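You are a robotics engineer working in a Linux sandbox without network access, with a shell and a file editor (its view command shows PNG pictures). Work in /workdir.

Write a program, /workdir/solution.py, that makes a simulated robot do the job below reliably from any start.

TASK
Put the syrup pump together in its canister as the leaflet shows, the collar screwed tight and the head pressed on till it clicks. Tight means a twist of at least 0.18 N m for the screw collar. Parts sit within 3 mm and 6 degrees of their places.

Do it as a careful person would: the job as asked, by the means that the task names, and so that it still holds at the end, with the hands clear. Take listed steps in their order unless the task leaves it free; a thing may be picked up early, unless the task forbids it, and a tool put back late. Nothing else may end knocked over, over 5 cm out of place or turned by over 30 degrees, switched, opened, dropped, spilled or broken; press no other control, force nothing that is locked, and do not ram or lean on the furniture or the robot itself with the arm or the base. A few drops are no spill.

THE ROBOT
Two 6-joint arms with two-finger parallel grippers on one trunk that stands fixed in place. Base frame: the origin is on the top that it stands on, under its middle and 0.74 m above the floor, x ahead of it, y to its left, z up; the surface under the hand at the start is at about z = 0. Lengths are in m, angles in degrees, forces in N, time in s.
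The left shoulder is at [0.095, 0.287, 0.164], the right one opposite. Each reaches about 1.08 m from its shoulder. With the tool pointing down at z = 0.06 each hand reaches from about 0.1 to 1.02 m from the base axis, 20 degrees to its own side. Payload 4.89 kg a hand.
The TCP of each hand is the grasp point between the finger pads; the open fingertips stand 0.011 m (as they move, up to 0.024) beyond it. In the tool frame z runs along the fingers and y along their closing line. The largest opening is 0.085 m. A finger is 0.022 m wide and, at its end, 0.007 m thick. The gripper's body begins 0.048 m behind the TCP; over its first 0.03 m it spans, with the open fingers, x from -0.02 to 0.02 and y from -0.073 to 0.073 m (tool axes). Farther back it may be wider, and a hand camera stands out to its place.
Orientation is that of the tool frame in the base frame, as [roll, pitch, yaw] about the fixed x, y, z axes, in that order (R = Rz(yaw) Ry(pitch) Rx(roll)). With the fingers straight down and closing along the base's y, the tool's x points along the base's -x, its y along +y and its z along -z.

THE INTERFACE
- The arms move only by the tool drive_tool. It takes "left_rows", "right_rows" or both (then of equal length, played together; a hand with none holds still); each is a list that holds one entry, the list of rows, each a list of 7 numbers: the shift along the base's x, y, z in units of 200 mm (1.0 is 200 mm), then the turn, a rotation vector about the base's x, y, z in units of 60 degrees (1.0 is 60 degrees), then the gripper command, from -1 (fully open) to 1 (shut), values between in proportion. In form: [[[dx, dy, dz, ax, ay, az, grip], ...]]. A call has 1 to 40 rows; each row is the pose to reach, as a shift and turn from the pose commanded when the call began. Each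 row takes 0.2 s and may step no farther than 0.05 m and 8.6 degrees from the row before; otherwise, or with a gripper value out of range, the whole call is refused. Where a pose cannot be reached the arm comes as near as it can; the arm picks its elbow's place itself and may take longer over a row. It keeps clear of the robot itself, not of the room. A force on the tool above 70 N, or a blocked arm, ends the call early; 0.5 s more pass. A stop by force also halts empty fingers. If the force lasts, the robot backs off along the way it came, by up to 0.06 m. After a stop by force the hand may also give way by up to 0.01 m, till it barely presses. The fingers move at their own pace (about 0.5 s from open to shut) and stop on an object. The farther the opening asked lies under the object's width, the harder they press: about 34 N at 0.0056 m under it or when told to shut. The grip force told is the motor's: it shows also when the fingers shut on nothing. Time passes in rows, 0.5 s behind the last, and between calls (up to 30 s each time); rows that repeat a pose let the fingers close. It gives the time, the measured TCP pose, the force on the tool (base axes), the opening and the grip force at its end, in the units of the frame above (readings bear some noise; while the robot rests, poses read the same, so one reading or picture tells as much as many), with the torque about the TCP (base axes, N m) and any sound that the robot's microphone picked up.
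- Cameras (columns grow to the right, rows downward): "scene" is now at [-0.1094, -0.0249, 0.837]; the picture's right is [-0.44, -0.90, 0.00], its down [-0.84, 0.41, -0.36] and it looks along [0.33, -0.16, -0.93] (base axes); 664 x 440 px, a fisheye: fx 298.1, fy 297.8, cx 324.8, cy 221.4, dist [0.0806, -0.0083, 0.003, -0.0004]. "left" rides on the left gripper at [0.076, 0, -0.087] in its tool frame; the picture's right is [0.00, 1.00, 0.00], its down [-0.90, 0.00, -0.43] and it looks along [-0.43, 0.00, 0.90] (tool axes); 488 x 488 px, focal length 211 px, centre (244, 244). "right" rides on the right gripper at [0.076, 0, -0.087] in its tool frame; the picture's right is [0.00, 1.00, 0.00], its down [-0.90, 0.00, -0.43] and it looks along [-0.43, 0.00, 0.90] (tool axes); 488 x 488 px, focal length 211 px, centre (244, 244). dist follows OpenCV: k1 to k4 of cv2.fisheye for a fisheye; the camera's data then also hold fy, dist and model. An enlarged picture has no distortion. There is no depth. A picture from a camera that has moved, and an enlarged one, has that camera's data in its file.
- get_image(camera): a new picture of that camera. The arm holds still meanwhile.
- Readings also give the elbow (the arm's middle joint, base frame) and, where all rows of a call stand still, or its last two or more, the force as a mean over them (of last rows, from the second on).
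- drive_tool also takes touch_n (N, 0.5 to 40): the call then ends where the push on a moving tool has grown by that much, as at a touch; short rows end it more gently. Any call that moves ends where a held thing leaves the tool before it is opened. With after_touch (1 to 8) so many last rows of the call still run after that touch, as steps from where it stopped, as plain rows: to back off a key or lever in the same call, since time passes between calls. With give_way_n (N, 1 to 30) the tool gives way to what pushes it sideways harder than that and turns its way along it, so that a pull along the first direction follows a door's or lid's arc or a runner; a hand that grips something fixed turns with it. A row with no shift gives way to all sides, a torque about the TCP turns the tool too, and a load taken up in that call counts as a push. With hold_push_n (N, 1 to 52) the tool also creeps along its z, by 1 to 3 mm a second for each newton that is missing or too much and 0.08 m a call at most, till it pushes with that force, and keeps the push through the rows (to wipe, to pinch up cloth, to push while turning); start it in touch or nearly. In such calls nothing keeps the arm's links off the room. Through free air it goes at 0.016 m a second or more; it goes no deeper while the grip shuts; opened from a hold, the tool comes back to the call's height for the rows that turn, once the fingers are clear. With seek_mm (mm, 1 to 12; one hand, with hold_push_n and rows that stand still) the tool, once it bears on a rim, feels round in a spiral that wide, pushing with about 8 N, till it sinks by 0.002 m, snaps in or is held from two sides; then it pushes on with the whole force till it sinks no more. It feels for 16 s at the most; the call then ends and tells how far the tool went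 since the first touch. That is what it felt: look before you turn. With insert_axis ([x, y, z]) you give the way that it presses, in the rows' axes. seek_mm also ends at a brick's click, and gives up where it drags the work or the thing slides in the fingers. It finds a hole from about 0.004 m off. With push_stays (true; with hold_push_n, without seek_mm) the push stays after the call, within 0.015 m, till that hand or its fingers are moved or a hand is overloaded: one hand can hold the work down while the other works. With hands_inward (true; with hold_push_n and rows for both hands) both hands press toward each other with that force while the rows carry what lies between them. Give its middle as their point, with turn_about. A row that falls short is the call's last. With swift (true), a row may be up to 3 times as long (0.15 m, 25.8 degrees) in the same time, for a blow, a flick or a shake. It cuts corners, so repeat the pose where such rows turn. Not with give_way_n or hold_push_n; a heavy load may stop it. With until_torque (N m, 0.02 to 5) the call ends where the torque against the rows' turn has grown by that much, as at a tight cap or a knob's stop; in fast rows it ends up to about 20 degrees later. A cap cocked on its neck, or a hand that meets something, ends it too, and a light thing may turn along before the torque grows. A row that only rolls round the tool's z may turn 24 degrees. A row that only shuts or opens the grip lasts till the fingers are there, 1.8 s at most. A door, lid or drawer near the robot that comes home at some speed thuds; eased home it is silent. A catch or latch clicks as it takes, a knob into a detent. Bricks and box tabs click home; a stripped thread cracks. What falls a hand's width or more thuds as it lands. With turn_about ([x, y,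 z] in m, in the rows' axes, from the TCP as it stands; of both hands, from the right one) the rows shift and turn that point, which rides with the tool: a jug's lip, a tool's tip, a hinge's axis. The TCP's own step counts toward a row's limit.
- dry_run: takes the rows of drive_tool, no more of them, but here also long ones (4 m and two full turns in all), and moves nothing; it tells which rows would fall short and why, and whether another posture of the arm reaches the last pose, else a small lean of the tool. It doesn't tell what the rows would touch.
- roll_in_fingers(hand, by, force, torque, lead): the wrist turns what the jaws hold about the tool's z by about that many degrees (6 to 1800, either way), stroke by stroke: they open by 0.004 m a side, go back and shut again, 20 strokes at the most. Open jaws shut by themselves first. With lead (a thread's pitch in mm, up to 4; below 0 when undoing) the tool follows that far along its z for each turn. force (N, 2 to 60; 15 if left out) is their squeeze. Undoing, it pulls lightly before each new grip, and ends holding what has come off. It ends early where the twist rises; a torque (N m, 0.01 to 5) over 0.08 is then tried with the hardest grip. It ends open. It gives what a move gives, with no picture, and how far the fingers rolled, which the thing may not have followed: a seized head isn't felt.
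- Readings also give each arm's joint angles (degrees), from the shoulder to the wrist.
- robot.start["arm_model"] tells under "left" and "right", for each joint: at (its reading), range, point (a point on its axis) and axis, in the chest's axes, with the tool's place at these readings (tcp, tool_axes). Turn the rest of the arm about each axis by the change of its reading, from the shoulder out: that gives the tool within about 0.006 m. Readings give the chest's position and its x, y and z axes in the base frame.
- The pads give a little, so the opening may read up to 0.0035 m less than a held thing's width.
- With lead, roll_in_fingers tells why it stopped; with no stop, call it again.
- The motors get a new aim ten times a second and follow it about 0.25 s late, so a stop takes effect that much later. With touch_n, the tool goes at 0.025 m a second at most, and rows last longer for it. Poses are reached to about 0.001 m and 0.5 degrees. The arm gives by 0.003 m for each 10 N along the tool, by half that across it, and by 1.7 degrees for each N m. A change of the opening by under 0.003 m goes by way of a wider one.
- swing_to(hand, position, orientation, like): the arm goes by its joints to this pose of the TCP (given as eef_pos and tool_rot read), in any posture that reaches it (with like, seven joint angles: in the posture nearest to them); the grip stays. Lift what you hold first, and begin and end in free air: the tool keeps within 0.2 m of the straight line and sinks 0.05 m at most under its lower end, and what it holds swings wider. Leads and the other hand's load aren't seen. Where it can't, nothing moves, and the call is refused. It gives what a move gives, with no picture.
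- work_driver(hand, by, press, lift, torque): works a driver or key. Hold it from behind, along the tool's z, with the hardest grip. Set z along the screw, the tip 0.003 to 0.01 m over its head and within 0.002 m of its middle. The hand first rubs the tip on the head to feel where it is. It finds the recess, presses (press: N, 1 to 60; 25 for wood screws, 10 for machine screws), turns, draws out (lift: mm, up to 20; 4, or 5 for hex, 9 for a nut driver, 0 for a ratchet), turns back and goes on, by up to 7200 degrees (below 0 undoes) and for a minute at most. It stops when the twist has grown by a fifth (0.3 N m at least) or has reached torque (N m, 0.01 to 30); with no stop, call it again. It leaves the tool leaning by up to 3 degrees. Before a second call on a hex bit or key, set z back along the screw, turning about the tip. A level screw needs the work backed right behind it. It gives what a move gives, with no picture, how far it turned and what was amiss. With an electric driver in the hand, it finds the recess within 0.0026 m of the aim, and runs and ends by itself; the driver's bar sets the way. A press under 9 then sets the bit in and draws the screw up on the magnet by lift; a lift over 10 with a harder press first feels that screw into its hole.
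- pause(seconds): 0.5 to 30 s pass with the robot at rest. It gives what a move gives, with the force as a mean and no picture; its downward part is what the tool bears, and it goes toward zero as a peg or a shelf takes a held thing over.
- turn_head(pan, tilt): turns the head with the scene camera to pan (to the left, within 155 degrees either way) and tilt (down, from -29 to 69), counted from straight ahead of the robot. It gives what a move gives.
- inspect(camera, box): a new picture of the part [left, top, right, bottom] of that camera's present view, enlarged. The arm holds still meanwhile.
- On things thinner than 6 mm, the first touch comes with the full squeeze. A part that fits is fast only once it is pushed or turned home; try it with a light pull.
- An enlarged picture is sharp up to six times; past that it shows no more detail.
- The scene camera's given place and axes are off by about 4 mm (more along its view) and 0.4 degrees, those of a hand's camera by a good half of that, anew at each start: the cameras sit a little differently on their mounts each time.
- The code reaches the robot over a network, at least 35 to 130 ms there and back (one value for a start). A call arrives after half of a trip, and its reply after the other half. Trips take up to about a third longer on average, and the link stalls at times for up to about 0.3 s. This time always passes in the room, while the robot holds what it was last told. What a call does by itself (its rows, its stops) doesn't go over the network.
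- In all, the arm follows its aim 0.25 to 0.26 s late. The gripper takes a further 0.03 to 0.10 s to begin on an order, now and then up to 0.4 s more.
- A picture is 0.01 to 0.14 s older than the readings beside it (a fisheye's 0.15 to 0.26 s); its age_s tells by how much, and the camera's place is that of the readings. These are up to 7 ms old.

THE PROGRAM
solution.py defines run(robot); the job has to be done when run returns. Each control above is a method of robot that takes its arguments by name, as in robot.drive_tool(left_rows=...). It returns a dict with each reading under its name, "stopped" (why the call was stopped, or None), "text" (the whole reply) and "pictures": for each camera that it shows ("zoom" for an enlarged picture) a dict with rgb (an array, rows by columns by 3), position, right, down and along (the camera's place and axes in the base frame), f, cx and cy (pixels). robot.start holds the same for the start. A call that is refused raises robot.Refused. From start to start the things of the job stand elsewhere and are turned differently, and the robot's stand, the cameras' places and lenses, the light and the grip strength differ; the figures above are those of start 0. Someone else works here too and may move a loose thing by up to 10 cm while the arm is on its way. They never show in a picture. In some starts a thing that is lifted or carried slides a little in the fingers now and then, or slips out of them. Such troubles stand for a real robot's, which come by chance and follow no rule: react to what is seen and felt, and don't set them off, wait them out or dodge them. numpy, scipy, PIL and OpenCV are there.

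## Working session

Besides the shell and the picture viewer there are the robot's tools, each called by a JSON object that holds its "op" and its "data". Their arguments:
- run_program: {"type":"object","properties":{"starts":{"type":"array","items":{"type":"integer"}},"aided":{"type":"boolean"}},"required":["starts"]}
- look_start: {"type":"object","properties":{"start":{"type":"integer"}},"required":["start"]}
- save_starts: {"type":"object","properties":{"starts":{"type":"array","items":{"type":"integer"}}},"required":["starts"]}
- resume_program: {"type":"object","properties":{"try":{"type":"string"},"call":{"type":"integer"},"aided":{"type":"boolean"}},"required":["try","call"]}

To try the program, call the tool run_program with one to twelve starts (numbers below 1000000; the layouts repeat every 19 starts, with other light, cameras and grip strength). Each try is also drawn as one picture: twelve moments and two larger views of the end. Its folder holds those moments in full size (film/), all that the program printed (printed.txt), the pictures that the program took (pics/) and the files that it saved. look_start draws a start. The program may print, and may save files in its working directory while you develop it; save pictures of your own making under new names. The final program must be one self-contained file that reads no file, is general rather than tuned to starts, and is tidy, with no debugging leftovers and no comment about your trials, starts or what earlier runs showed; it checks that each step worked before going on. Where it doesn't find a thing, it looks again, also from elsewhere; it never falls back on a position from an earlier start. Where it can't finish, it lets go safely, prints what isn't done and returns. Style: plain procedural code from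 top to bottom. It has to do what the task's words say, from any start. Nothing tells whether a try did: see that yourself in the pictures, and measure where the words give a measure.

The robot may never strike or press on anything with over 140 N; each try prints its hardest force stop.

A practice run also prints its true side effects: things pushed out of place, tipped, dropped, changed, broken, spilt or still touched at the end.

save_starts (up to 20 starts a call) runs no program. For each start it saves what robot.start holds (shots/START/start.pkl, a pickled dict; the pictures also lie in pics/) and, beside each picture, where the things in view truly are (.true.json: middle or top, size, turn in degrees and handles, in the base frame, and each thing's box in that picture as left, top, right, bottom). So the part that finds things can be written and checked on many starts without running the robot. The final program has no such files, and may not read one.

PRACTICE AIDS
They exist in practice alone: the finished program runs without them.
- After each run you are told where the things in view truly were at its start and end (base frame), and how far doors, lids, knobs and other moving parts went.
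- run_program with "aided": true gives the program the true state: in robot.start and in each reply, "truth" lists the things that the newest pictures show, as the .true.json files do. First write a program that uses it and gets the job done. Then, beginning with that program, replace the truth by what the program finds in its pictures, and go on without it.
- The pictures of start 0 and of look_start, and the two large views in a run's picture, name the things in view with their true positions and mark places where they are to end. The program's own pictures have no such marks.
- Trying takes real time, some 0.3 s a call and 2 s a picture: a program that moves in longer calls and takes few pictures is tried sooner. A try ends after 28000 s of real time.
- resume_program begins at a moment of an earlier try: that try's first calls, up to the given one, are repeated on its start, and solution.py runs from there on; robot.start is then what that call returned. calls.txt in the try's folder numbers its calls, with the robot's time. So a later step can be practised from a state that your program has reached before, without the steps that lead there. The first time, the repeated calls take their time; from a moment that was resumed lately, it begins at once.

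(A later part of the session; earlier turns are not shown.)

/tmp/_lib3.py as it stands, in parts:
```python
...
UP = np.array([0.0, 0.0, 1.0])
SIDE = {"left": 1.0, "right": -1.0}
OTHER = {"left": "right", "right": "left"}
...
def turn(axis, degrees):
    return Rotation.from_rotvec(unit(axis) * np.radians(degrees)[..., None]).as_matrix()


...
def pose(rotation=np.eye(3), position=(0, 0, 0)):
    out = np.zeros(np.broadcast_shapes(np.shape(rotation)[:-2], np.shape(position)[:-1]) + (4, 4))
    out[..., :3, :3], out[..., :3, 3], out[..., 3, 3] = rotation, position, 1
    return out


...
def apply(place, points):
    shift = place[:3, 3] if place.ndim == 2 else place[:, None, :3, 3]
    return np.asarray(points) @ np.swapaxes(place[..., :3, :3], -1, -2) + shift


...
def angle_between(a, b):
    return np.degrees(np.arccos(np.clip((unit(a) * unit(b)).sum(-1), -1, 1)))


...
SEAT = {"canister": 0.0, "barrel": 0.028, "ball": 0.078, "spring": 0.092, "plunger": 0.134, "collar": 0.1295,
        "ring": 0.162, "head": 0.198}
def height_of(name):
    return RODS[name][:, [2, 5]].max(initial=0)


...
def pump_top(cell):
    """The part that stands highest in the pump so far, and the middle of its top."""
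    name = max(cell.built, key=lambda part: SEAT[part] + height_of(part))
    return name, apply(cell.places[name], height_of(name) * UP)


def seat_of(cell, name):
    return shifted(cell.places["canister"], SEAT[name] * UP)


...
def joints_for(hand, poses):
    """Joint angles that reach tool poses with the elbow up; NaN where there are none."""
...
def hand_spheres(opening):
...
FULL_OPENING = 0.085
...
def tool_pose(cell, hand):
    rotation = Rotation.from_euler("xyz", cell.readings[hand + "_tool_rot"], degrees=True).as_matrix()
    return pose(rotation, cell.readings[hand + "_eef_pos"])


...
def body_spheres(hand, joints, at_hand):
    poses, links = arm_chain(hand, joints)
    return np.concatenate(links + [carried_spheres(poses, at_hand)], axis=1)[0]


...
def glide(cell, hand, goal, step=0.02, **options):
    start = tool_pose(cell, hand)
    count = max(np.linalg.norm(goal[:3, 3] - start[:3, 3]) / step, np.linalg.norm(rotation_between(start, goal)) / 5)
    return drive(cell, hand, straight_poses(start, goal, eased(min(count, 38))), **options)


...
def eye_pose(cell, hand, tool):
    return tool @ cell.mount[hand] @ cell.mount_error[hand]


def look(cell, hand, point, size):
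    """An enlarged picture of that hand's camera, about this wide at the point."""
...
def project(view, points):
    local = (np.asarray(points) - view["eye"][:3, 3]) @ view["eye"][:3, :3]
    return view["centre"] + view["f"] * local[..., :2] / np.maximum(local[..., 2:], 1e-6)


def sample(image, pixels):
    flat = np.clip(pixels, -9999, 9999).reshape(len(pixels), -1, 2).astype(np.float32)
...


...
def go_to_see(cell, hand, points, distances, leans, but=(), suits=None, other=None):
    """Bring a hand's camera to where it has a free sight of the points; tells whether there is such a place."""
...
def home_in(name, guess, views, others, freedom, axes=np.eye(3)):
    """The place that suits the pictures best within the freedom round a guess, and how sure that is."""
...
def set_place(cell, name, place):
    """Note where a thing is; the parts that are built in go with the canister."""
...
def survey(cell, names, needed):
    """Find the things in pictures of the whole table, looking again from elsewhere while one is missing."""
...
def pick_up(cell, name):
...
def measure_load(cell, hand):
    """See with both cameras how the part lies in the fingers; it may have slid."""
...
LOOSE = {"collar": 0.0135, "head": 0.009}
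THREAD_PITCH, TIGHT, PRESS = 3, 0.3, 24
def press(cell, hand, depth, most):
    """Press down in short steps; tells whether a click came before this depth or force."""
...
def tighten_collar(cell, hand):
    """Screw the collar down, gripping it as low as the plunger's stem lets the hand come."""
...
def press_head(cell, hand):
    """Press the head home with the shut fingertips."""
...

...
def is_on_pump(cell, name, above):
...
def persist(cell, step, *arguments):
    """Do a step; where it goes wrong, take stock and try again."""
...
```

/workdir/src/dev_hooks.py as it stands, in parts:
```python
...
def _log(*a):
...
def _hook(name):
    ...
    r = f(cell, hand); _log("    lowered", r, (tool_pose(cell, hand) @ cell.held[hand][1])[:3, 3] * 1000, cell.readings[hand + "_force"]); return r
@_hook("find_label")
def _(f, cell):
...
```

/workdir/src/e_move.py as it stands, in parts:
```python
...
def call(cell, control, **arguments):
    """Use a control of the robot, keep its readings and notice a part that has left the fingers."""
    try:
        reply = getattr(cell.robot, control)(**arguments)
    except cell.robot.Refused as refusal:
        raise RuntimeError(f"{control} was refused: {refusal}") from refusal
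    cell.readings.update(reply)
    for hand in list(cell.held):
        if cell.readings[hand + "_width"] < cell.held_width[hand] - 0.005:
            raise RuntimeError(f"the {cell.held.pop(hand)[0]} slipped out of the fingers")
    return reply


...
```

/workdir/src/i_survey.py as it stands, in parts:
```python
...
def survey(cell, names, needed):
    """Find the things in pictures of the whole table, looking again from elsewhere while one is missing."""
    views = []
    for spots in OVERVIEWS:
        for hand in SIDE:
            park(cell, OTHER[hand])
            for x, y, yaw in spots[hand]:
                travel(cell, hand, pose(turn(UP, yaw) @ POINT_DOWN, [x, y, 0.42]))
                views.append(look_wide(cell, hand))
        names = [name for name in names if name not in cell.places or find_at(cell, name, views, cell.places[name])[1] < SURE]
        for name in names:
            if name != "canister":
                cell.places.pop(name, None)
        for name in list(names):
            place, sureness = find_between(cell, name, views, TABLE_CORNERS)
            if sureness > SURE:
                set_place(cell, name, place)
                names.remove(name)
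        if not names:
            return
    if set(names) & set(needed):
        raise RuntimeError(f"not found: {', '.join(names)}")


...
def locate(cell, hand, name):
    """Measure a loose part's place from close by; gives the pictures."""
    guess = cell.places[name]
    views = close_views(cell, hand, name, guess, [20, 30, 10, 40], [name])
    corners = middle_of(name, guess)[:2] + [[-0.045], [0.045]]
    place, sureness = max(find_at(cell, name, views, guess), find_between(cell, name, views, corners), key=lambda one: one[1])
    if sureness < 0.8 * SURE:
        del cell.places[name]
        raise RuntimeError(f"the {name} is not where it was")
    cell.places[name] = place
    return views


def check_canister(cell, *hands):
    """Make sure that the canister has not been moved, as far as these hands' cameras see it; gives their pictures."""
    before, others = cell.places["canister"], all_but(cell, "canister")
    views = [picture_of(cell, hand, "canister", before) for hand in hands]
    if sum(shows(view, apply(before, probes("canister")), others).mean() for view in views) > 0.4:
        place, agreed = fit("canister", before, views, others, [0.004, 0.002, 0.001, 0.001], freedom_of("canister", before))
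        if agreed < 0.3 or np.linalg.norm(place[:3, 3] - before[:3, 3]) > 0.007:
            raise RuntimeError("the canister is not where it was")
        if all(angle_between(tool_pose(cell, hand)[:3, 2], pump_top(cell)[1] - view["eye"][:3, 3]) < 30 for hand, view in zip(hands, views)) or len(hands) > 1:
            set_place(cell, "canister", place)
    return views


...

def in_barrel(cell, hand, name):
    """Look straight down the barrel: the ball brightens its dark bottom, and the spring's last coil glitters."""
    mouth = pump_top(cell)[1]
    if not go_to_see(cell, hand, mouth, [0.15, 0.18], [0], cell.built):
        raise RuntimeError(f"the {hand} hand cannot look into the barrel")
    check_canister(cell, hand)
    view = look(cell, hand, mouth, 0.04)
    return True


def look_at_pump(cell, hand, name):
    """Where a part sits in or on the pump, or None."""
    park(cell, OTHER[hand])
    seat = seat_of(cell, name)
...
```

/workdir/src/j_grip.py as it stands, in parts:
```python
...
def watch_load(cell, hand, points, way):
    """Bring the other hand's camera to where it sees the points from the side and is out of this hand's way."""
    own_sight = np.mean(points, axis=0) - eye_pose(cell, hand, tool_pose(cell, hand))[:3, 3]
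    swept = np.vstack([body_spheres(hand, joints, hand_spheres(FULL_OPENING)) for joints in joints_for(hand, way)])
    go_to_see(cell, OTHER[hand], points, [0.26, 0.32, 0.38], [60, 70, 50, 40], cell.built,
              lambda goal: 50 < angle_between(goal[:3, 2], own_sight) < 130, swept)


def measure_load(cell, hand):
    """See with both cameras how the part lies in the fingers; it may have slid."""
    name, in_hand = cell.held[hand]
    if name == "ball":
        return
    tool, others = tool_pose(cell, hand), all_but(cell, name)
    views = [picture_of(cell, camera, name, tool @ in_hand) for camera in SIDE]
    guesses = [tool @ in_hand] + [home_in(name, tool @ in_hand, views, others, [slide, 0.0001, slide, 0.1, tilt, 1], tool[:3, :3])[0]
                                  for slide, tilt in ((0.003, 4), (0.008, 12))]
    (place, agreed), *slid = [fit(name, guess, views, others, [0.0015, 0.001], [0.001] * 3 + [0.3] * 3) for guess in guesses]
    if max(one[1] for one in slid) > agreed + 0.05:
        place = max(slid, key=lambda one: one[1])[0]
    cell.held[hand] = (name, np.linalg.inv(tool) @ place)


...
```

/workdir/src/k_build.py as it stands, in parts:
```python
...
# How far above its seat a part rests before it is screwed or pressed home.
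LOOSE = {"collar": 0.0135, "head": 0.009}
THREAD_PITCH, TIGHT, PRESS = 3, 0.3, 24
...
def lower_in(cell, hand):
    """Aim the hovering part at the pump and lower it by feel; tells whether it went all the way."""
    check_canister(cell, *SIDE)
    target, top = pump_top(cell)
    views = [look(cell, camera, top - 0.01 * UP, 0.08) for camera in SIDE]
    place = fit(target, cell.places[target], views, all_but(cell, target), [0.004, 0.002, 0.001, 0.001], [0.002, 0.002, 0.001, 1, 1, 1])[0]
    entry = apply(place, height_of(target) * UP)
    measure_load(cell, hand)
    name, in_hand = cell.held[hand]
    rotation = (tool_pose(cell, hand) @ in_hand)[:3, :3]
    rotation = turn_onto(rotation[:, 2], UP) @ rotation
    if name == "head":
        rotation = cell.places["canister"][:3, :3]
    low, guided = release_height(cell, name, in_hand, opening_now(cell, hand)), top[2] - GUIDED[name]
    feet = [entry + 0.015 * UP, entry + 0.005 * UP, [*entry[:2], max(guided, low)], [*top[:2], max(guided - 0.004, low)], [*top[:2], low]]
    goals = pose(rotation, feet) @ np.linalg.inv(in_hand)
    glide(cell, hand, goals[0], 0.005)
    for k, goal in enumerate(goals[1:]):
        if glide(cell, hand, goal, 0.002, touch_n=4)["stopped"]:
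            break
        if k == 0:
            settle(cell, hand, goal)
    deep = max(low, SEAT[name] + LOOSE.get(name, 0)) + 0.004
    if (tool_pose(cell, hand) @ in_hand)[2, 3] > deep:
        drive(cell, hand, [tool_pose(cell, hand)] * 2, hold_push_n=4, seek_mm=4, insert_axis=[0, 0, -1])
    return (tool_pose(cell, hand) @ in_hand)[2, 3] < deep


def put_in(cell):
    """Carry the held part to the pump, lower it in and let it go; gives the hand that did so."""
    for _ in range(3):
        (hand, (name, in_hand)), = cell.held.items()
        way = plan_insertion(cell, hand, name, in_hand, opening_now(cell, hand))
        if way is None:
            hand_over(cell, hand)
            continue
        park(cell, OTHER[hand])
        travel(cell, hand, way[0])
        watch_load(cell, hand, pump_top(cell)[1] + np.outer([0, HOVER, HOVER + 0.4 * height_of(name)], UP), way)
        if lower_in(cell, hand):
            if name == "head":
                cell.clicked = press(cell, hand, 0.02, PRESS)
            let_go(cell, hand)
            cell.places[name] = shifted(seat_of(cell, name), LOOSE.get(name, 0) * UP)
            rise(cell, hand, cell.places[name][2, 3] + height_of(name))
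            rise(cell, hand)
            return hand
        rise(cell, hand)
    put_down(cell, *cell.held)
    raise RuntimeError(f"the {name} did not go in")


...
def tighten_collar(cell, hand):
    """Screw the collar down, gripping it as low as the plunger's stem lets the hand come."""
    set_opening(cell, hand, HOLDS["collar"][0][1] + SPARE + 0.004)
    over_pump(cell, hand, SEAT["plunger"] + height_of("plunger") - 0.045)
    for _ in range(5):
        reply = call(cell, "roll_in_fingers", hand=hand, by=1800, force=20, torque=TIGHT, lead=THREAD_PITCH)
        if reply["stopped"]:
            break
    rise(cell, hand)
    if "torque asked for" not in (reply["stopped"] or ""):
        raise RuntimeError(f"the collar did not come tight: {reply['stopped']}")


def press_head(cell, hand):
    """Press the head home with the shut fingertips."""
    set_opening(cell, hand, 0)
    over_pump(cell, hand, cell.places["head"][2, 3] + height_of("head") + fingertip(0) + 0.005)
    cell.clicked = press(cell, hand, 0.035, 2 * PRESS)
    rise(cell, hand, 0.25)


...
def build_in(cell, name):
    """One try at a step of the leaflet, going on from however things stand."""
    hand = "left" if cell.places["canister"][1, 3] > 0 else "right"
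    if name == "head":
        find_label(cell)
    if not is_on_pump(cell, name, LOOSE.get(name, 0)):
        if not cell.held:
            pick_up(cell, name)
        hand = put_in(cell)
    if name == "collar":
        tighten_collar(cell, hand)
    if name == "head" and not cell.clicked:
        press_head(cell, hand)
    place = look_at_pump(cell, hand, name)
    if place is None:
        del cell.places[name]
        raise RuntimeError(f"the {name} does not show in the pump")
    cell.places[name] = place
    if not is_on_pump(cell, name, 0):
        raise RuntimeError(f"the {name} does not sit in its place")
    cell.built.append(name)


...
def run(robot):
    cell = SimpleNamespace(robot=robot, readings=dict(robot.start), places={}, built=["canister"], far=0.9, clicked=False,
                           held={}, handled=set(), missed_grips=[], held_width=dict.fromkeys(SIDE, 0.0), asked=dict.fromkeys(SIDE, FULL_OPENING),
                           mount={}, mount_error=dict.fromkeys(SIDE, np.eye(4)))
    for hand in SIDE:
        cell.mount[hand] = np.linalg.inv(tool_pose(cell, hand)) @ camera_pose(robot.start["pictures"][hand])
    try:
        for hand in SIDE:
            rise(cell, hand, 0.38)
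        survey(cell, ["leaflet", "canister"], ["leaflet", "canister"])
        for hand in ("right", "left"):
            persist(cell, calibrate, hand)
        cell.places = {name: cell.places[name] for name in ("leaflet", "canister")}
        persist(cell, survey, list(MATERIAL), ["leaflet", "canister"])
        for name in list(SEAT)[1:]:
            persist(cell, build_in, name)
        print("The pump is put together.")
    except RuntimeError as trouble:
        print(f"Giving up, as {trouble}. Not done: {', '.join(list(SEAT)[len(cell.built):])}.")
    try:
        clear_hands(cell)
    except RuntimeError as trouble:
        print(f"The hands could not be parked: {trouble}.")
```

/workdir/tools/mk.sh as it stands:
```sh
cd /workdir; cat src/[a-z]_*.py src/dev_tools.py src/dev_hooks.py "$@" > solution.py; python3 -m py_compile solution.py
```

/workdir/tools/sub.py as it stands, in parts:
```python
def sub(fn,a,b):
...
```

```bash
cd /workdir && cat tools/sub.py && cat > /tmp/e1.py <<'EOF'
exec(open('/workdir/tools/sub.py').read())
sub('i_survey','''        if all(angle_between(tool_pose(cell, hand)[:3, 2], pump_top(cell)[1] - view["eye"][:3, 3]) < 30 for hand, view in zip(hands, views)) or len(hands) > 1:
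            set_place(cell, "canister", place)
''','''        set_place(cell, "canister", place)
''')
sub('i_survey','''def in_barrel(cell, hand, name):''','''def ring_brightness(view, middle, inner, outer):
    """The picture's brightness on level circles round a point, from the inner radius to the outer one."""
    points = middle + np.linspace(inner, outer, 17)[:, None, None] * turn(UP, np.arange(0, 360, 5))[:, :, 0]
    return sample(view["rgb"], project(view, points)).mean(-1) + 5


def in_barrel(cell, hand, name):''')
sub('i_survey','''    view = look(cell, hand, mouth, 0.04)
    return True
''','''    view = look(cell, hand, mouth, 0.04)
    floor, coil = apply(seat_of(cell, "spring"), np.outer([0, height_of("spring")], UP))
    if name == "ball":
        return np.median(ring_brightness(view, floor, 0.001, 0.004)) > 1.9 * np.median(ring_brightness(view, floor, 0.009, 0.0115))
    rings = ring_brightness(view, coil, 0.0075, 0.0115)
    return np.median((np.maximum.accumulate(rings) / rings).max(0)) > 1.7
''')
sub('j_grip','''    """Bring the other hand's camera to where it sees the points from the side and is out of this hand's way."""
    own_sight = np.mean(points, axis=0) - eye_pose(cell, hand, tool_pose(cell, hand))[:3, 3]
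    swept = np.vstack([body_spheres(hand, joints, hand_spheres(FULL_OPENING)) for joints in joints_for(hand, way)])
    go_to_see(cell, OTHER[hand], points, [0.26, 0.32, 0.38], [60, 70, 50, 40], cell.built,
              lambda goal: 50 < angle_between(goal[:3, 2], own_sight) < 130, swept)
''','''    """Bring the other hand's camera to see the points, out of this hand's way and as near its closing line as may be."""
    closing = tool_pose(cell, hand)[:3, 1]
    swept = np.vstack([body_spheres(hand, joints, hand_spheres(FULL_OPENING)) for joints in joints_for(hand, way)])
    for least, most in ((0.65, 0.9), (0.4, 0.65), (0, 0.4)):
        if go_to_see(cell, OTHER[hand], points, [0.26, 0.32, 0.38], [60, 70, 50, 40], cell.built,
                     lambda goal: least <= abs(goal[:3, 2] @ closing) < most, swept):
            return
''')
sub('j_grip','''    guesses = [tool @ in_hand] + [home_in(name, tool @ in_hand, views, others, [slide, 0.0001, slide, 0.1, tilt, 1], tool[:3, :3])[0]
                                  for slide, tilt in ((0.003, 4), (0.008, 12))]
''','''    play = 3 if name == "head" else 0.5
    guesses = [tool @ in_hand] + [home_in(name, tool @ in_hand, views, others, [slide, 0.0001, slide, play, tilt, play], tool[:3, :3])[0]
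                                  for slide, tilt in ((0.003, 4), (0.008, 12))]
''')
sub('k_build','"head": 0.009}','"head": 0.007}')
sub('k_build','deep = max(low, SEAT[name] + LOOSE.get(name, 0)) + 0.004','deep = max(low + 0.008, SEAT[name] + LOOSE.get(name, 0) + 0.003)')
sub('k_build','''def put_in(cell):''','''def press_on(cell, hand):
    """Set the held head square on the stem, its spout over the label, and press till it clicks."""
    measure_load(cell, hand)
    in_hand = cell.held[hand][1]
    foot = (tool_pose(cell, hand) @ in_hand)[:3, 3]
    glide(cell, hand, pose(cell.places["canister"][:3, :3], foot) @ np.linalg.inv(in_hand), 0.002)
    if press(cell, hand, 0.02, PRESS):
        cell.fastened.add("head")


def put_in(cell):''')
sub('k_build','''                cell.clicked = press(cell, hand, 0.02, PRESS)
''','''                press_on(cell, hand)
''')
sub('k_build','''        raise RuntimeError(f"the collar did not come tight: {reply['stopped']}")
''','''        raise RuntimeError(f"the collar did not come tight: {reply['stopped']}")
    cell.fastened.add("collar")
''')
sub('k_build','''    cell.clicked = press(cell, hand, 0.035, 2 * PRESS)
''','''    if press(cell, hand, 0.035, 2 * PRESS):
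        cell.fastened.add("head")
''')
sub('k_build','''    if not is_on_pump(cell, name, LOOSE.get(name, 0)):
        if not cell.held:
            pick_up(cell, name)
        hand = put_in(cell)
    if name == "collar":
        tighten_collar(cell, hand)
    if name == "head" and not cell.clicked:
        press_head(cell, hand)
''','''    if name not in cell.fastened and not is_on_pump(cell, name, LOOSE.get(name, 0)):
        if not cell.held:
            pick_up(cell, name)
        hand = put_in(cell)
    if name == "collar" and name not in cell.fastened:
        tighten_collar(cell, hand)
    if name == "head" and name not in cell.fastened:
        press_head(cell, hand)
''')
sub('k_build','''        del cell.places[name]
        raise RuntimeError(f"the {name} does not show''','''        cell.places.pop(name, None)
        raise RuntimeError(f"the {name} does not show''')
sub('k_build','''    cell = SimpleNamespace(robot=robot, readings=dict(robot.start), places={}, built=["canister"], far=0.9, clicked=False,
                           held={}, handled=set(), missed_grips=[], held_width=dict.fromkeys(SIDE, 0.0), asked=dict.fromkeys(SIDE, FULL_OPENING),
''','''    cell = SimpleNamespace(robot=robot, readings=dict(robot.start), places={}, far=0.9,
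                           built=["canister"], handled=set(), fastened=set(), missed_grips=[],
                           held={}, held_width=dict.fromkeys(SIDE, 0.0), asked=dict.fromkeys(SIDE, FULL_OPENING),
''')
sub('k_build','''        survey(cell, ["leaflet", "canister"], ["leaflet", "canister"])
''','''        persist(cell, survey, ["leaflet", "canister"], ["leaflet", "canister"])
''')
sub('e_move','''        if cell.readings[hand + "_width"] < cell.held_width[hand] - 0.005:
''','''        told = f"({hand} hand): the held thing left" in (reply["stopped"] or "")
        if told or cell.readings[hand + "_width"] < cell.held_width[hand] - 0.005:
''')
sub('dev_hooks','''@_hook("find_label")''','''@_hook("ring_brightness")
def _(f, *a):
    r = f(*a); _log(f"    rings {a[2]} median {np.median(r):.0f} ridge {np.median((np.maximum.accumulate(r) / r).max(0)):.2f}"); return r
@_hook("build_in")
def _(f, cell, name):
    f(cell, name)
    if name == "barrel": _log("    empty peek", in_barrel(cell, "left", "ball"))
@_hook("find_label")''')
EOF
python3 /tmp/e1.py && bash tools/mk.sh && grep -n '"stopped"' src/[a-z]_*.py | head -20
```

```text
def sub(fn,a,b):
    fn='/workdir/src/'+fn; s=open(fn).read(); assert s.count(a)==1,(fn,a,s.count(a)); open(fn,'w').write(s.replace(a,b))Traceback (most recent call last):
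  File "/tmp/e1.py", line 2, in <module>
    sub('i_survey','''        if all(angle_between(tool_pose(cell, hand)[:3, 2], pump_top(cell)[1] - view["eye"][:3, 3]) < 30 for hand, view in zip(hands, views)) or len(hands) > 1:
    ~~~^^^^^^^^^^^^^^^^^^^^^^^^^^^^^^^^^^^^^^^^^^^^^^^^^^^^^^^^^^^^^^^^^^^^^^^^^^^^^^^^^^^^^^^^^^^^^^^^^^^^^^^^^^^^^^^^^^^^^^^^^^^^^^^^^^^^^^^^^^^^^^^^^^^^^^^^^^^^^^^^^^^^^^^^^^^^^^
                set_place(cell, "canister", place)
                ^^^^^^^^^^^^^^^^^^^^^^^^^^^^^^^^^^
    ''','''        set_place(cell, "canister", place)
    ^^^^^^^^^^^^^^^^^^^^^^^^^^^^^^^^^^^^^^^^^^^^^^^^^
    ''')
    ^^^^
  File "<string>", line 2, in sub
FileNotFoundError: [Errno 2] No such file or directory: '/workdir/src/i_survey'
```

```bash
cd /workdir && cat > tools/sub.py <<'EOF'
def sub(fn,a,b):
    fn='/workdir/src/'+fn+('' if fn.endswith('.py') else '.py'); s=open(fn).read(); assert s.count(a)==1,(fn,a,s.count(a)); open(fn,'w').write(s.replace(a,b))
EOF
python3 /tmp/e1.py && bash tools/mk.sh
```

```text
(no output)
```

{"op": "run_program", "data": {"starts": [2,3,4,5,6,7,8,9,11,12,13,14], "aided": true}}

```text
start 2: the program did not end by itself; ended at 114 s after 87 calls; force stops 0; side effects: none; picture: runs/020_start2/film.png
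truly, at the start (base frame, m): syrup canister middle [0.281, -0.087, 0.072], turned -22.0 degrees; pump barrel middle [0.45, 0.341, 0.022], turned -120.0 degrees; valve ball middle [0.293, 0.202, 0.027], turned -102.0 degrees; steel spring middle [0.268, 0.328, 0.029], turned 83.0 degrees; pump plunger middle [0.214, 0.081, 0.038], turned 150.0 degrees; portion ring middle [0.152, -0.215, 0.007], turned -15.0 degrees; screw collar middle [0.432, -0.217, 0.025], turned -5.0 degrees; pump head middle [0.343, -0.427, 0.023], turned 84.0 degrees; leaflet middle [0.617, -0.061, 0.133], turned -92.0 degrees; parts board middle [0.358, -0.32, 0.017], turned -90.0 degrees; parts board middle [0.345, 0.253, 0.042], turned -102.0 degrees
truly, at the end (base frame, m): syrup canister middle [0.281, -0.087, 0.072], turned -22.0 degrees; pump barrel middle [0.45, 0.341, 0.022], turned -120.0 degrees; valve ball middle [0.293, 0.202, 0.027], turned -102.0 degrees; pump plunger middle [0.214, 0.081, 0.038], turned 150.0 degrees; portion ring middle [0.152, -0.215, 0.007], turned -15.0 degrees; screw collar middle [0.432, -0.217, 0.025], turned -5.0 degrees; pump head middle [0.343, -0.427, 0.023], turned 84.0 degrees; parts board middle [0.358, -0.32, 0.017], turned -90.0 degrees

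start 3: the program ran to its end; ended at 1000 s after 467 calls; force stops 0; side effects: none; picture: runs/020_start3/film.png
truly, at the start (base frame, m): syrup canister middle [0.4, 0.022, 0.072], turned -3.0 degrees; pump barrel middle [0.419, 0.232, 0.022], turned 86.0 degrees; steel spring middle [0.226, 0.091, 0.021], turned 146.0 degrees; pump plunger middle [0.276, 0.071, 0.038], turned -94.0 degrees; portion ring middle [0.246, -0.051, 0.007], turned -113.0 degrees; screw collar middle [0.235, -0.28, 0.025], turned -60.0 degrees; pump head middle [0.461, -0.311, 0.018], turned 60.0 degrees; leaflet middle [0.602, 0.103, 0.133], turned -93.0 degrees; parts board middle [0.307, -0.271, 0.017], turned -77.0 degrees; parts board middle [0.341, 0.334, 0.042], turned -94.0 degrees
truly, at the end (base frame, m): syrup canister middle [0.399, 0.022, 0.072], turned -15.0 degrees; pump barrel middle [0.399, 0.022, 0.093], turned 95.0 degrees; pump plunger middle [0.399, 0.022, 0.172], turned 11.0 degrees; portion ring middle [0.399, 0.021, 0.169], turned -84.0 degrees; screw collar middle [0.399, 0.022, 0.146], turned 114.0 degrees; pump head middle [0.393, -0.006, 0.214], turned -14.0 degrees
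Trouble: the collar is not where it was.
The pump is put together.

start 4: the simulator could not run this start; take another

start 5: the program did not end by itself; ended at 109 s after 85 calls; force stops 0; side effects: none; picture: runs/020_start5/film.png
truly, at the start (base frame, m): syrup canister middle [0.394, 0.07, 0.072], turned -7.0 degrees; pump barrel middle [0.192, 0.233, 0.017], turned 136.0 degrees; steel spring middle [0.366, 0.244, 0.029], turned 82.0 degrees; pump plunger middle [0.287, 0.271, 0.046], turned 172.0 degrees; portion ring middle [0.406, -0.127, 0.015], turned 127.0 degrees; screw collar middle [0.444, -0.278, 0.025], turned 87.0 degrees; pump head middle [0.284, -0.201, 0.023], turned 120.0 degrees; leaflet middle [0.601, 0.112, 0.133], turned -94.0 degrees; parts board middle [0.338, -0.193, 0.017], turned -87.0 degrees; parts board middle [0.31, 0.343, 0.042], turned -106.0 degrees
truly, at the end (base frame, m): syrup canister middle [0.394, 0.07, 0.072], turned -7.0 degrees; pump barrel middle [0.192, 0.233, 0.017], turned 136.0 degrees; steel spring middle [0.366, 0.244, 0.029], turned 82.0 degrees; pump plunger middle [0.287, 0.271, 0.046], turned 172.0 degrees; portion ring middle [0.406, -0.127, 0.015], turned 127.0 degrees; screw collar middle [0.444, -0.278, 0.025], turned 87.0 degrees; pump head middle [0.284, -0.201, 0.023], turned 120.0 degrees

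start 6: the simulator could not run this start; take another

start 7: the program did not end by itself; ended at 113 s after 86 calls; force stops 0; side effects: none; picture: runs/020_start7/film.png
truly, at the start (base frame, m): syrup canister middle [0.19, -0.062, 0.072], turned 171.0 degrees; pump barrel middle [0.207, 0.278, 0.023], turned -72.0 degrees; steel spring middle [0.398, 0.253, 0.029], turned 105.0 degrees; pump plunger middle [0.384, 0.191, 0.046], turned -129.0 degrees; portion ring middle [0.316, 0.018, 0.007], turned 7.0 degrees; screw collar middle [0.379, -0.172, 0.017], turned -119.0 degrees; pump head middle [0.333, -0.442, 0.023], turned 115.0 degrees; leaflet middle [0.568, -0.067, 0.133], turned -90.0 degrees; parts board middle [0.301, 0.186, 0.042], turned -89.0 degrees
truly, at the end (base frame, m): syrup canister middle [0.19, -0.062, 0.072], turned 171.0 degrees; pump barrel middle [0.207, 0.278, 0.023], turned -72.0 degrees; steel spring middle [0.398, 0.253, 0.029], turned 105.0 degrees; pump plunger middle [0.384, 0.191, 0.046], turned -129.0 degrees; portion ring middle [0.316, 0.018, 0.007], turned 7.0 degrees; screw collar middle [0.379, -0.172, 0.017], turned -119.0 degrees; pump head middle [0.333, -0.442, 0.023], turned 115.0 degrees

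start 8: the program ran to its end; ended at 30 s after 15 calls; force stops 4, the hardest at 101 N; side effects: none; picture: runs/020_start8/film.png
truly, at the start (base frame, m): syrup canister middle [0.344, 0.003, 0.072], turned -106.0 degrees; pump barrel middle [0.322, 0.213, 0.022], turned 94.0 degrees; steel spring middle [0.194, 0.227, 0.029], turned -86.0 degrees; pump plunger middle [0.244, 0.328, 0.046], turned -33.0 degrees; portion ring middle [0.217, -0.231, 0.015], turned 118.0 degrees; screw collar middle [0.199, -0.372, 0.025], turned 49.0 degrees; pump head middle [0.399, -0.355, 0.023], turned 161.0 degrees; leaflet middle [0.562, 0.036, 0.133], turned -88.0 degrees; parts board middle [0.28, -0.317, 0.017], turned -72.0 degrees; parts board middle [0.304, 0.307, 0.042], turned -86.0 degrees
truly, at the end (base frame, m): syrup canister middle [0.344, 0.003, 0.072], turned -106.0 degrees; pump barrel middle [0.322, 0.213, 0.022], turned 94.0 degrees; steel spring middle [0.194, 0.227, 0.029], turned -86.0 degrees; portion ring middle [0.217, -0.231, 0.015], turned 118.0 degrees; screw collar middle [0.199, -0.372, 0.025], turned 49.0 degrees; pump head middle [0.399, -0.355, 0.023], turned 161.0 degrees
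Trouble: the left arm was stopped on its way: stopped in row 3 (left hand): the arm was blocked; the commanded pose is now the measured one.
Trouble: the left arm was stopped on its way: stopped in row 3 (left hand): the arm was blocked (hand on something outside); the commanded pose is now the measured one.
Trouble: the left arm was stopped on its way: stopped in row 4 (left hand): the force on the tool passed its limit at 98 N (the readings are from after the stop); the commanded pose is now the measured one.
Trouble: the left arm was stopped on its way: stopped in row 4 (left hand): the force on the tool passed its limit at 84 N (the readings are from after the stop); the commanded pose is now the measured one.
Trouble: the left arm was stopped on its way: stopped in row 4 (left hand): the force on the tool passed its limit at 101 N (the readings are from after the stop); the commanded pose is now the measured one.
Trouble: the left arm was stopped on its way: stopped in row 3 (left hand): the force on the tool passed its limit at 82 N (the readings are from after the stop); the commanded pose is now the measured one.
Giving up, as the step failed again and again. Not done: barrel, ball, spring, plunger, collar, ring, head.

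start 9: the simulator could not run this start; take another

start 11: the program ran to its end; ended at 877 s after 424 calls; force stops 0; side effects: none; picture: runs/020_start11/film.png
truly, at the start (base frame, m): syrup canister middle [0.313, -0.03, 0.072], turned 46.0 degrees; pump barrel middle [0.364, 0.18, 0.023], turned -170.0 degrees; steel spring middle [0.409, 0.3, 0.029], turned 89.0 degrees; pump plunger middle [0.174, 0.219, 0.009], turned -91.0 degrees; portion ring middle [0.263, -0.213, 0.015], turned -98.0 degrees; screw collar middle [0.376, -0.227, 0.025], turned -115.0 degrees; pump head middle [0.286, -0.346, 0.023], turned 174.0 degrees; leaflet middle [0.609, -0.012, 0.133], turned -92.0 degrees; parts board middle [0.352, -0.295, 0.017], turned -88.0 degrees; parts board middle [0.35, 0.195, 0.042], turned -91.0 degrees
truly, at the end (base frame, m): syrup canister middle [0.313, -0.03, 0.072], turned 46.0 degrees; pump barrel middle [0.313, -0.03, 0.093], turned -52.0 degrees; steel spring middle [0.313, -0.031, 0.113], turned 177.0 degrees; pump plunger middle [0.313, -0.03, 0.172], turned 95.0 degrees; portion ring middle [0.313, -0.03, 0.169], turned 175.0 degrees; screw collar middle [0.313, -0.03, 0.146], turned 95.0 degrees; pump head middle [0.334, -0.05, 0.213], turned 46.0 degrees
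The pump is put together.

start 12: the program ran to its end; ended at 917 s after 414 calls; force stops 0; side effects: none; picture: runs/020_start12/film.png
truly, at the start (base frame, m): syrup canister middle [0.296, -0.026, 0.072], turned 111.0 degrees; pump barrel middle [0.217, 0.155, 0.023], turned 62.0 degrees; steel spring middle [0.428, 0.245, 0.029], turned -47.0 degrees; pump plunger middle [0.422, 0.305, 0.046], turned 170.0 degrees; portion ring middle [0.376, -0.251, 0.015], turned -3.0 degrees; screw collar middle [0.2, -0.277, 0.021], turned -63.0 degrees; pump head middle [0.266, -0.203, 0.017], turned -163.0 degrees; leaflet middle [0.607, -0.059, 0.133], turned -87.0 degrees; parts board middle [0.348, -0.34, 0.017], turned -82.0 degrees; parts board middle [0.325, 0.221, 0.042], turned -94.0 degrees
truly, at the end (base frame, m): syrup canister middle [0.295, -0.026, 0.072], turned 105.0 degrees; steel spring middle [0.295, -0.025, 0.113], turned -122.0 degrees; pump plunger middle [0.295, -0.026, 0.172], turned -160.0 degrees; portion ring middle [0.295, -0.026, 0.169], turned 28.0 degrees; screw collar middle [0.295, -0.026, 0.146], turned 146.0 degrees; pump head middle [0.323, -0.019, 0.213], turned 105.0 degrees
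The pump is put together.

start 13: the program did not end by itself; ended at 189 s after 85 calls; force stops 0; side effects: none; picture: runs/020_start13/film.png
truly, at the start (base frame, m): syrup canister middle [0.347, -0.041, 0.072], turned 15.0 degrees; pump barrel middle [0.452, 0.269, 0.022], turned 178.0 degrees; steel spring middle [0.41, 0.372, 0.029], turned -155.0 degrees; pump plunger middle [0.279, 0.125, 0.038], turned -166.0 degrees; portion ring middle [0.379, -0.367, 0.015], turned -117.0 degrees; screw collar middle [0.297, -0.196, 0.025], turned 104.0 degrees; pump head middle [0.231, -0.341, 0.023], turned -64.0 degrees; leaflet middle [0.607, -0.018, 0.133], turned -92.0 degrees; parts board middle [0.366, 0.285, 0.042], turned -90.0 degrees; parts board middle [0.338, -0.278, 0.017], turned -87.0 degrees
truly, at the end (base frame, m): syrup canister middle [0.347, -0.041, 0.072], turned 15.0 degrees; pump barrel middle [0.452, 0.269, 0.022], turned 178.0 degrees; steel spring middle [0.41, 0.372, 0.029], turned -155.0 degrees; pump plunger middle [0.279, 0.125, 0.038], turned -166.0 degrees; portion ring middle [0.379, -0.367, 0.015], turned -117.0 degrees; screw collar middle [0.297, -0.196, 0.025], turned 104.0 degrees; pump head middle [0.231, -0.341, 0.023], turned -64.0 degrees

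start 14: the simulator could not run this start; take another
```

```bash
cd /workdir; dmesg 2>/dev/null | tail -8 | cut -c1-220; free -m; ls runs | grep 020; tail -3 runs/020_start2/log.txt | cut -c1-160; cat runs/020_start2/printed.txt | tail; echo; cat runs/020_start8/log.txt | cut -c1-230; head -c 1500 runs/020_start8/calls.txt; grep END runs/020*/log.txt
```

```text
               total        used        free      shared  buff/cache   available
Mem:            3984         352        3556          13         300        3632
Swap:              0           0           0
020_start11
020_start12
020_start13
020_start14
020_start2
020_start3
020_start4
020_start5
020_start6
020_start7
020_start8
020_start9
  87   113     find_at ['survey'] canister 0.67 at [281.1 -86.6  69.4] tilt 0.0 err [ 0.1  0.4 -2.6] ttilt 0 dyaw 112.0
  87   113     find_between ['survey'] tube board 0.68 at [344.7 252.8  38.9] tilt 0.0 err [-0.3 -0.2 -3.1] ttilt 0
  87   113     find_between ['survey'] pin board 0.63 at [ 357.9 -320.2   13.7] tilt 0.0 err [-0.1 -0.2 -3.3] ttilt 0

   2     5 survey
   4    11   ! ['travel'] ['the left wrist leant on something, up to 38 N', 'stops so far: 1', 'stopped in row 3 (left hand): the arm was blocked; the commanded pose is now the measured one']
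   4    11   TROUBLE the left arm was stopped on its way: stopped in row 3 (left hand): the arm was blocked; the commanded pose is now the measured one ['survey', 'travel']
   4    11 take_stock
   5    12   ! ['take_stock'] ['the left wrist leant on something, up to 12 N', 'stops so far: 1']
   5    12 survey
   6    14   ! ['travel'] ['the left wrist leant on something, up to 54 N', 'hardest press of base, trunk or arm so far: 48 N', 'stops so far: 2', 'stopped in row 3 (left hand): the arm was blocked (hand on something outside); the
   6    14   TROUBLE the left arm was stopped on its way: stopped in row 3 (left hand): the arm was blocked (hand on something outside); the commanded pose is now the measured one ['survey', 'travel']
   6    14 take_stock
   7    16   ! ['take_stock'] ['hardest press of base, trunk or arm so far: 48 N', 'stops so far: 2']
   7    16 survey
   8    18   ! ['travel'] ['hardest press of base, trunk or arm so far: 48 N', 'stops so far: 3, the hardest at 98 N', 'stopped in row 4 (left hand): the force on the tool passed its limit at 98 N (the readings are from after the 
   8    18   TROUBLE the left arm was stopped on its way: stopped in row 4 (left hand): the force on the tool passed its limit at 98 N (the readings are from after the stop); the commanded pose is now the measured one ['survey', '
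   8    18 take_stock
   9    19   ! ['take_stock'] ['hardest press of base, trunk or arm so far: 48 N', 'stops so far: 3, the hardest at 98 N']
   9    19 survey
  10    21   ! ['travel'] ['hardest press of base, trunk or arm so far: 48 N', 'stops so far: 4, the hardest at 98 N', 'stopped in row 4 (left hand): the force on the tool passed its limit at 84 N (the readings are from after the 
  10    21   TROUBLE the left arm was stopped on its way: stopped in row 4 (left hand): the force on the tool passed its limit at 84 N (the readings are from after the stop); the commanded pose is now the measured one ['survey', '
  10    21 take_stock
  11    22   ! ['take_stock'] ['hardest press of base, trunk or arm so far: 48 N', 'stops so far: 4, the hardest at 98 N']
  11    22 survey
  12    24   ! ['travel'] ['hardest press of base, trunk or arm so far: 48 N', 'stops so far: 5, the hardest at 101 N', 'stopped in row 4 (left hand): the force on the tool passed its limit at 101 N (the readings are from after th
  12    24   TROUBLE the left arm was stopped on its way: stopped in row 4 (left hand): the force on the tool passed its limit at 101 N (the readings are from after the stop); the commanded pose is now the measured one ['survey', 
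  12    24 take_stock
  13    25   ! ['take_stock'] ['hardest press of base, trunk or arm so far: 48 N', 'stops so far: 5, the hardest at 101 N']
  13    25 survey
  14    27   ! ['travel'] ['hardest press of base, trunk or arm so far: 48 N', 'stops so far: 6, the hardest at 101 N', 'stopped in row 3 (left hand): the force on the tool passed its limit at 82 N (the readings are from after the
  14    27   TROUBLE the left arm was stopped on its way: stopped in row 3 (left hand): the force on the tool passed its limit at 82 N (the readings are from after the stop); the commanded pose is now the measured one ['survey', '
  14    27 clear_hands
  15    30   ! ['travel'] ['hardest press of base, trunk or arm so far: 48 N', 'stops so far: 6, the hardest at 101 N']
  15    30 END real 20 cpu 1 MB 96
1 2.2 s drive_tool
2 5.1 s drive_tool
3 9.3 s drive_tool
4 10.7 s drive_tool
5 12.3 s pause
6 14.3 s drive_tool
7 16.0 s pause
8 17.5 s drive_tool
9 19.2 s pause
10 20.6 s drive_tool
11 22.2 s pause
12 23.6 s drive_tool
13 25.3 s pause
14 26.6 s drive_tool
15 29.8 s drive_tool
runs/020_start11/log.txt: 424   877 END real 2601 cpu 231 MB 619
runs/020_start12/log.txt: 414   917 END real 2601 cpu 243 MB 604
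runs/020_start3/log.txt: 467  1000 END real 2694 cpu 252 MB 637
runs/020_start8/log.txt:  15    30 END real 20 cpu 1 MB 96
```

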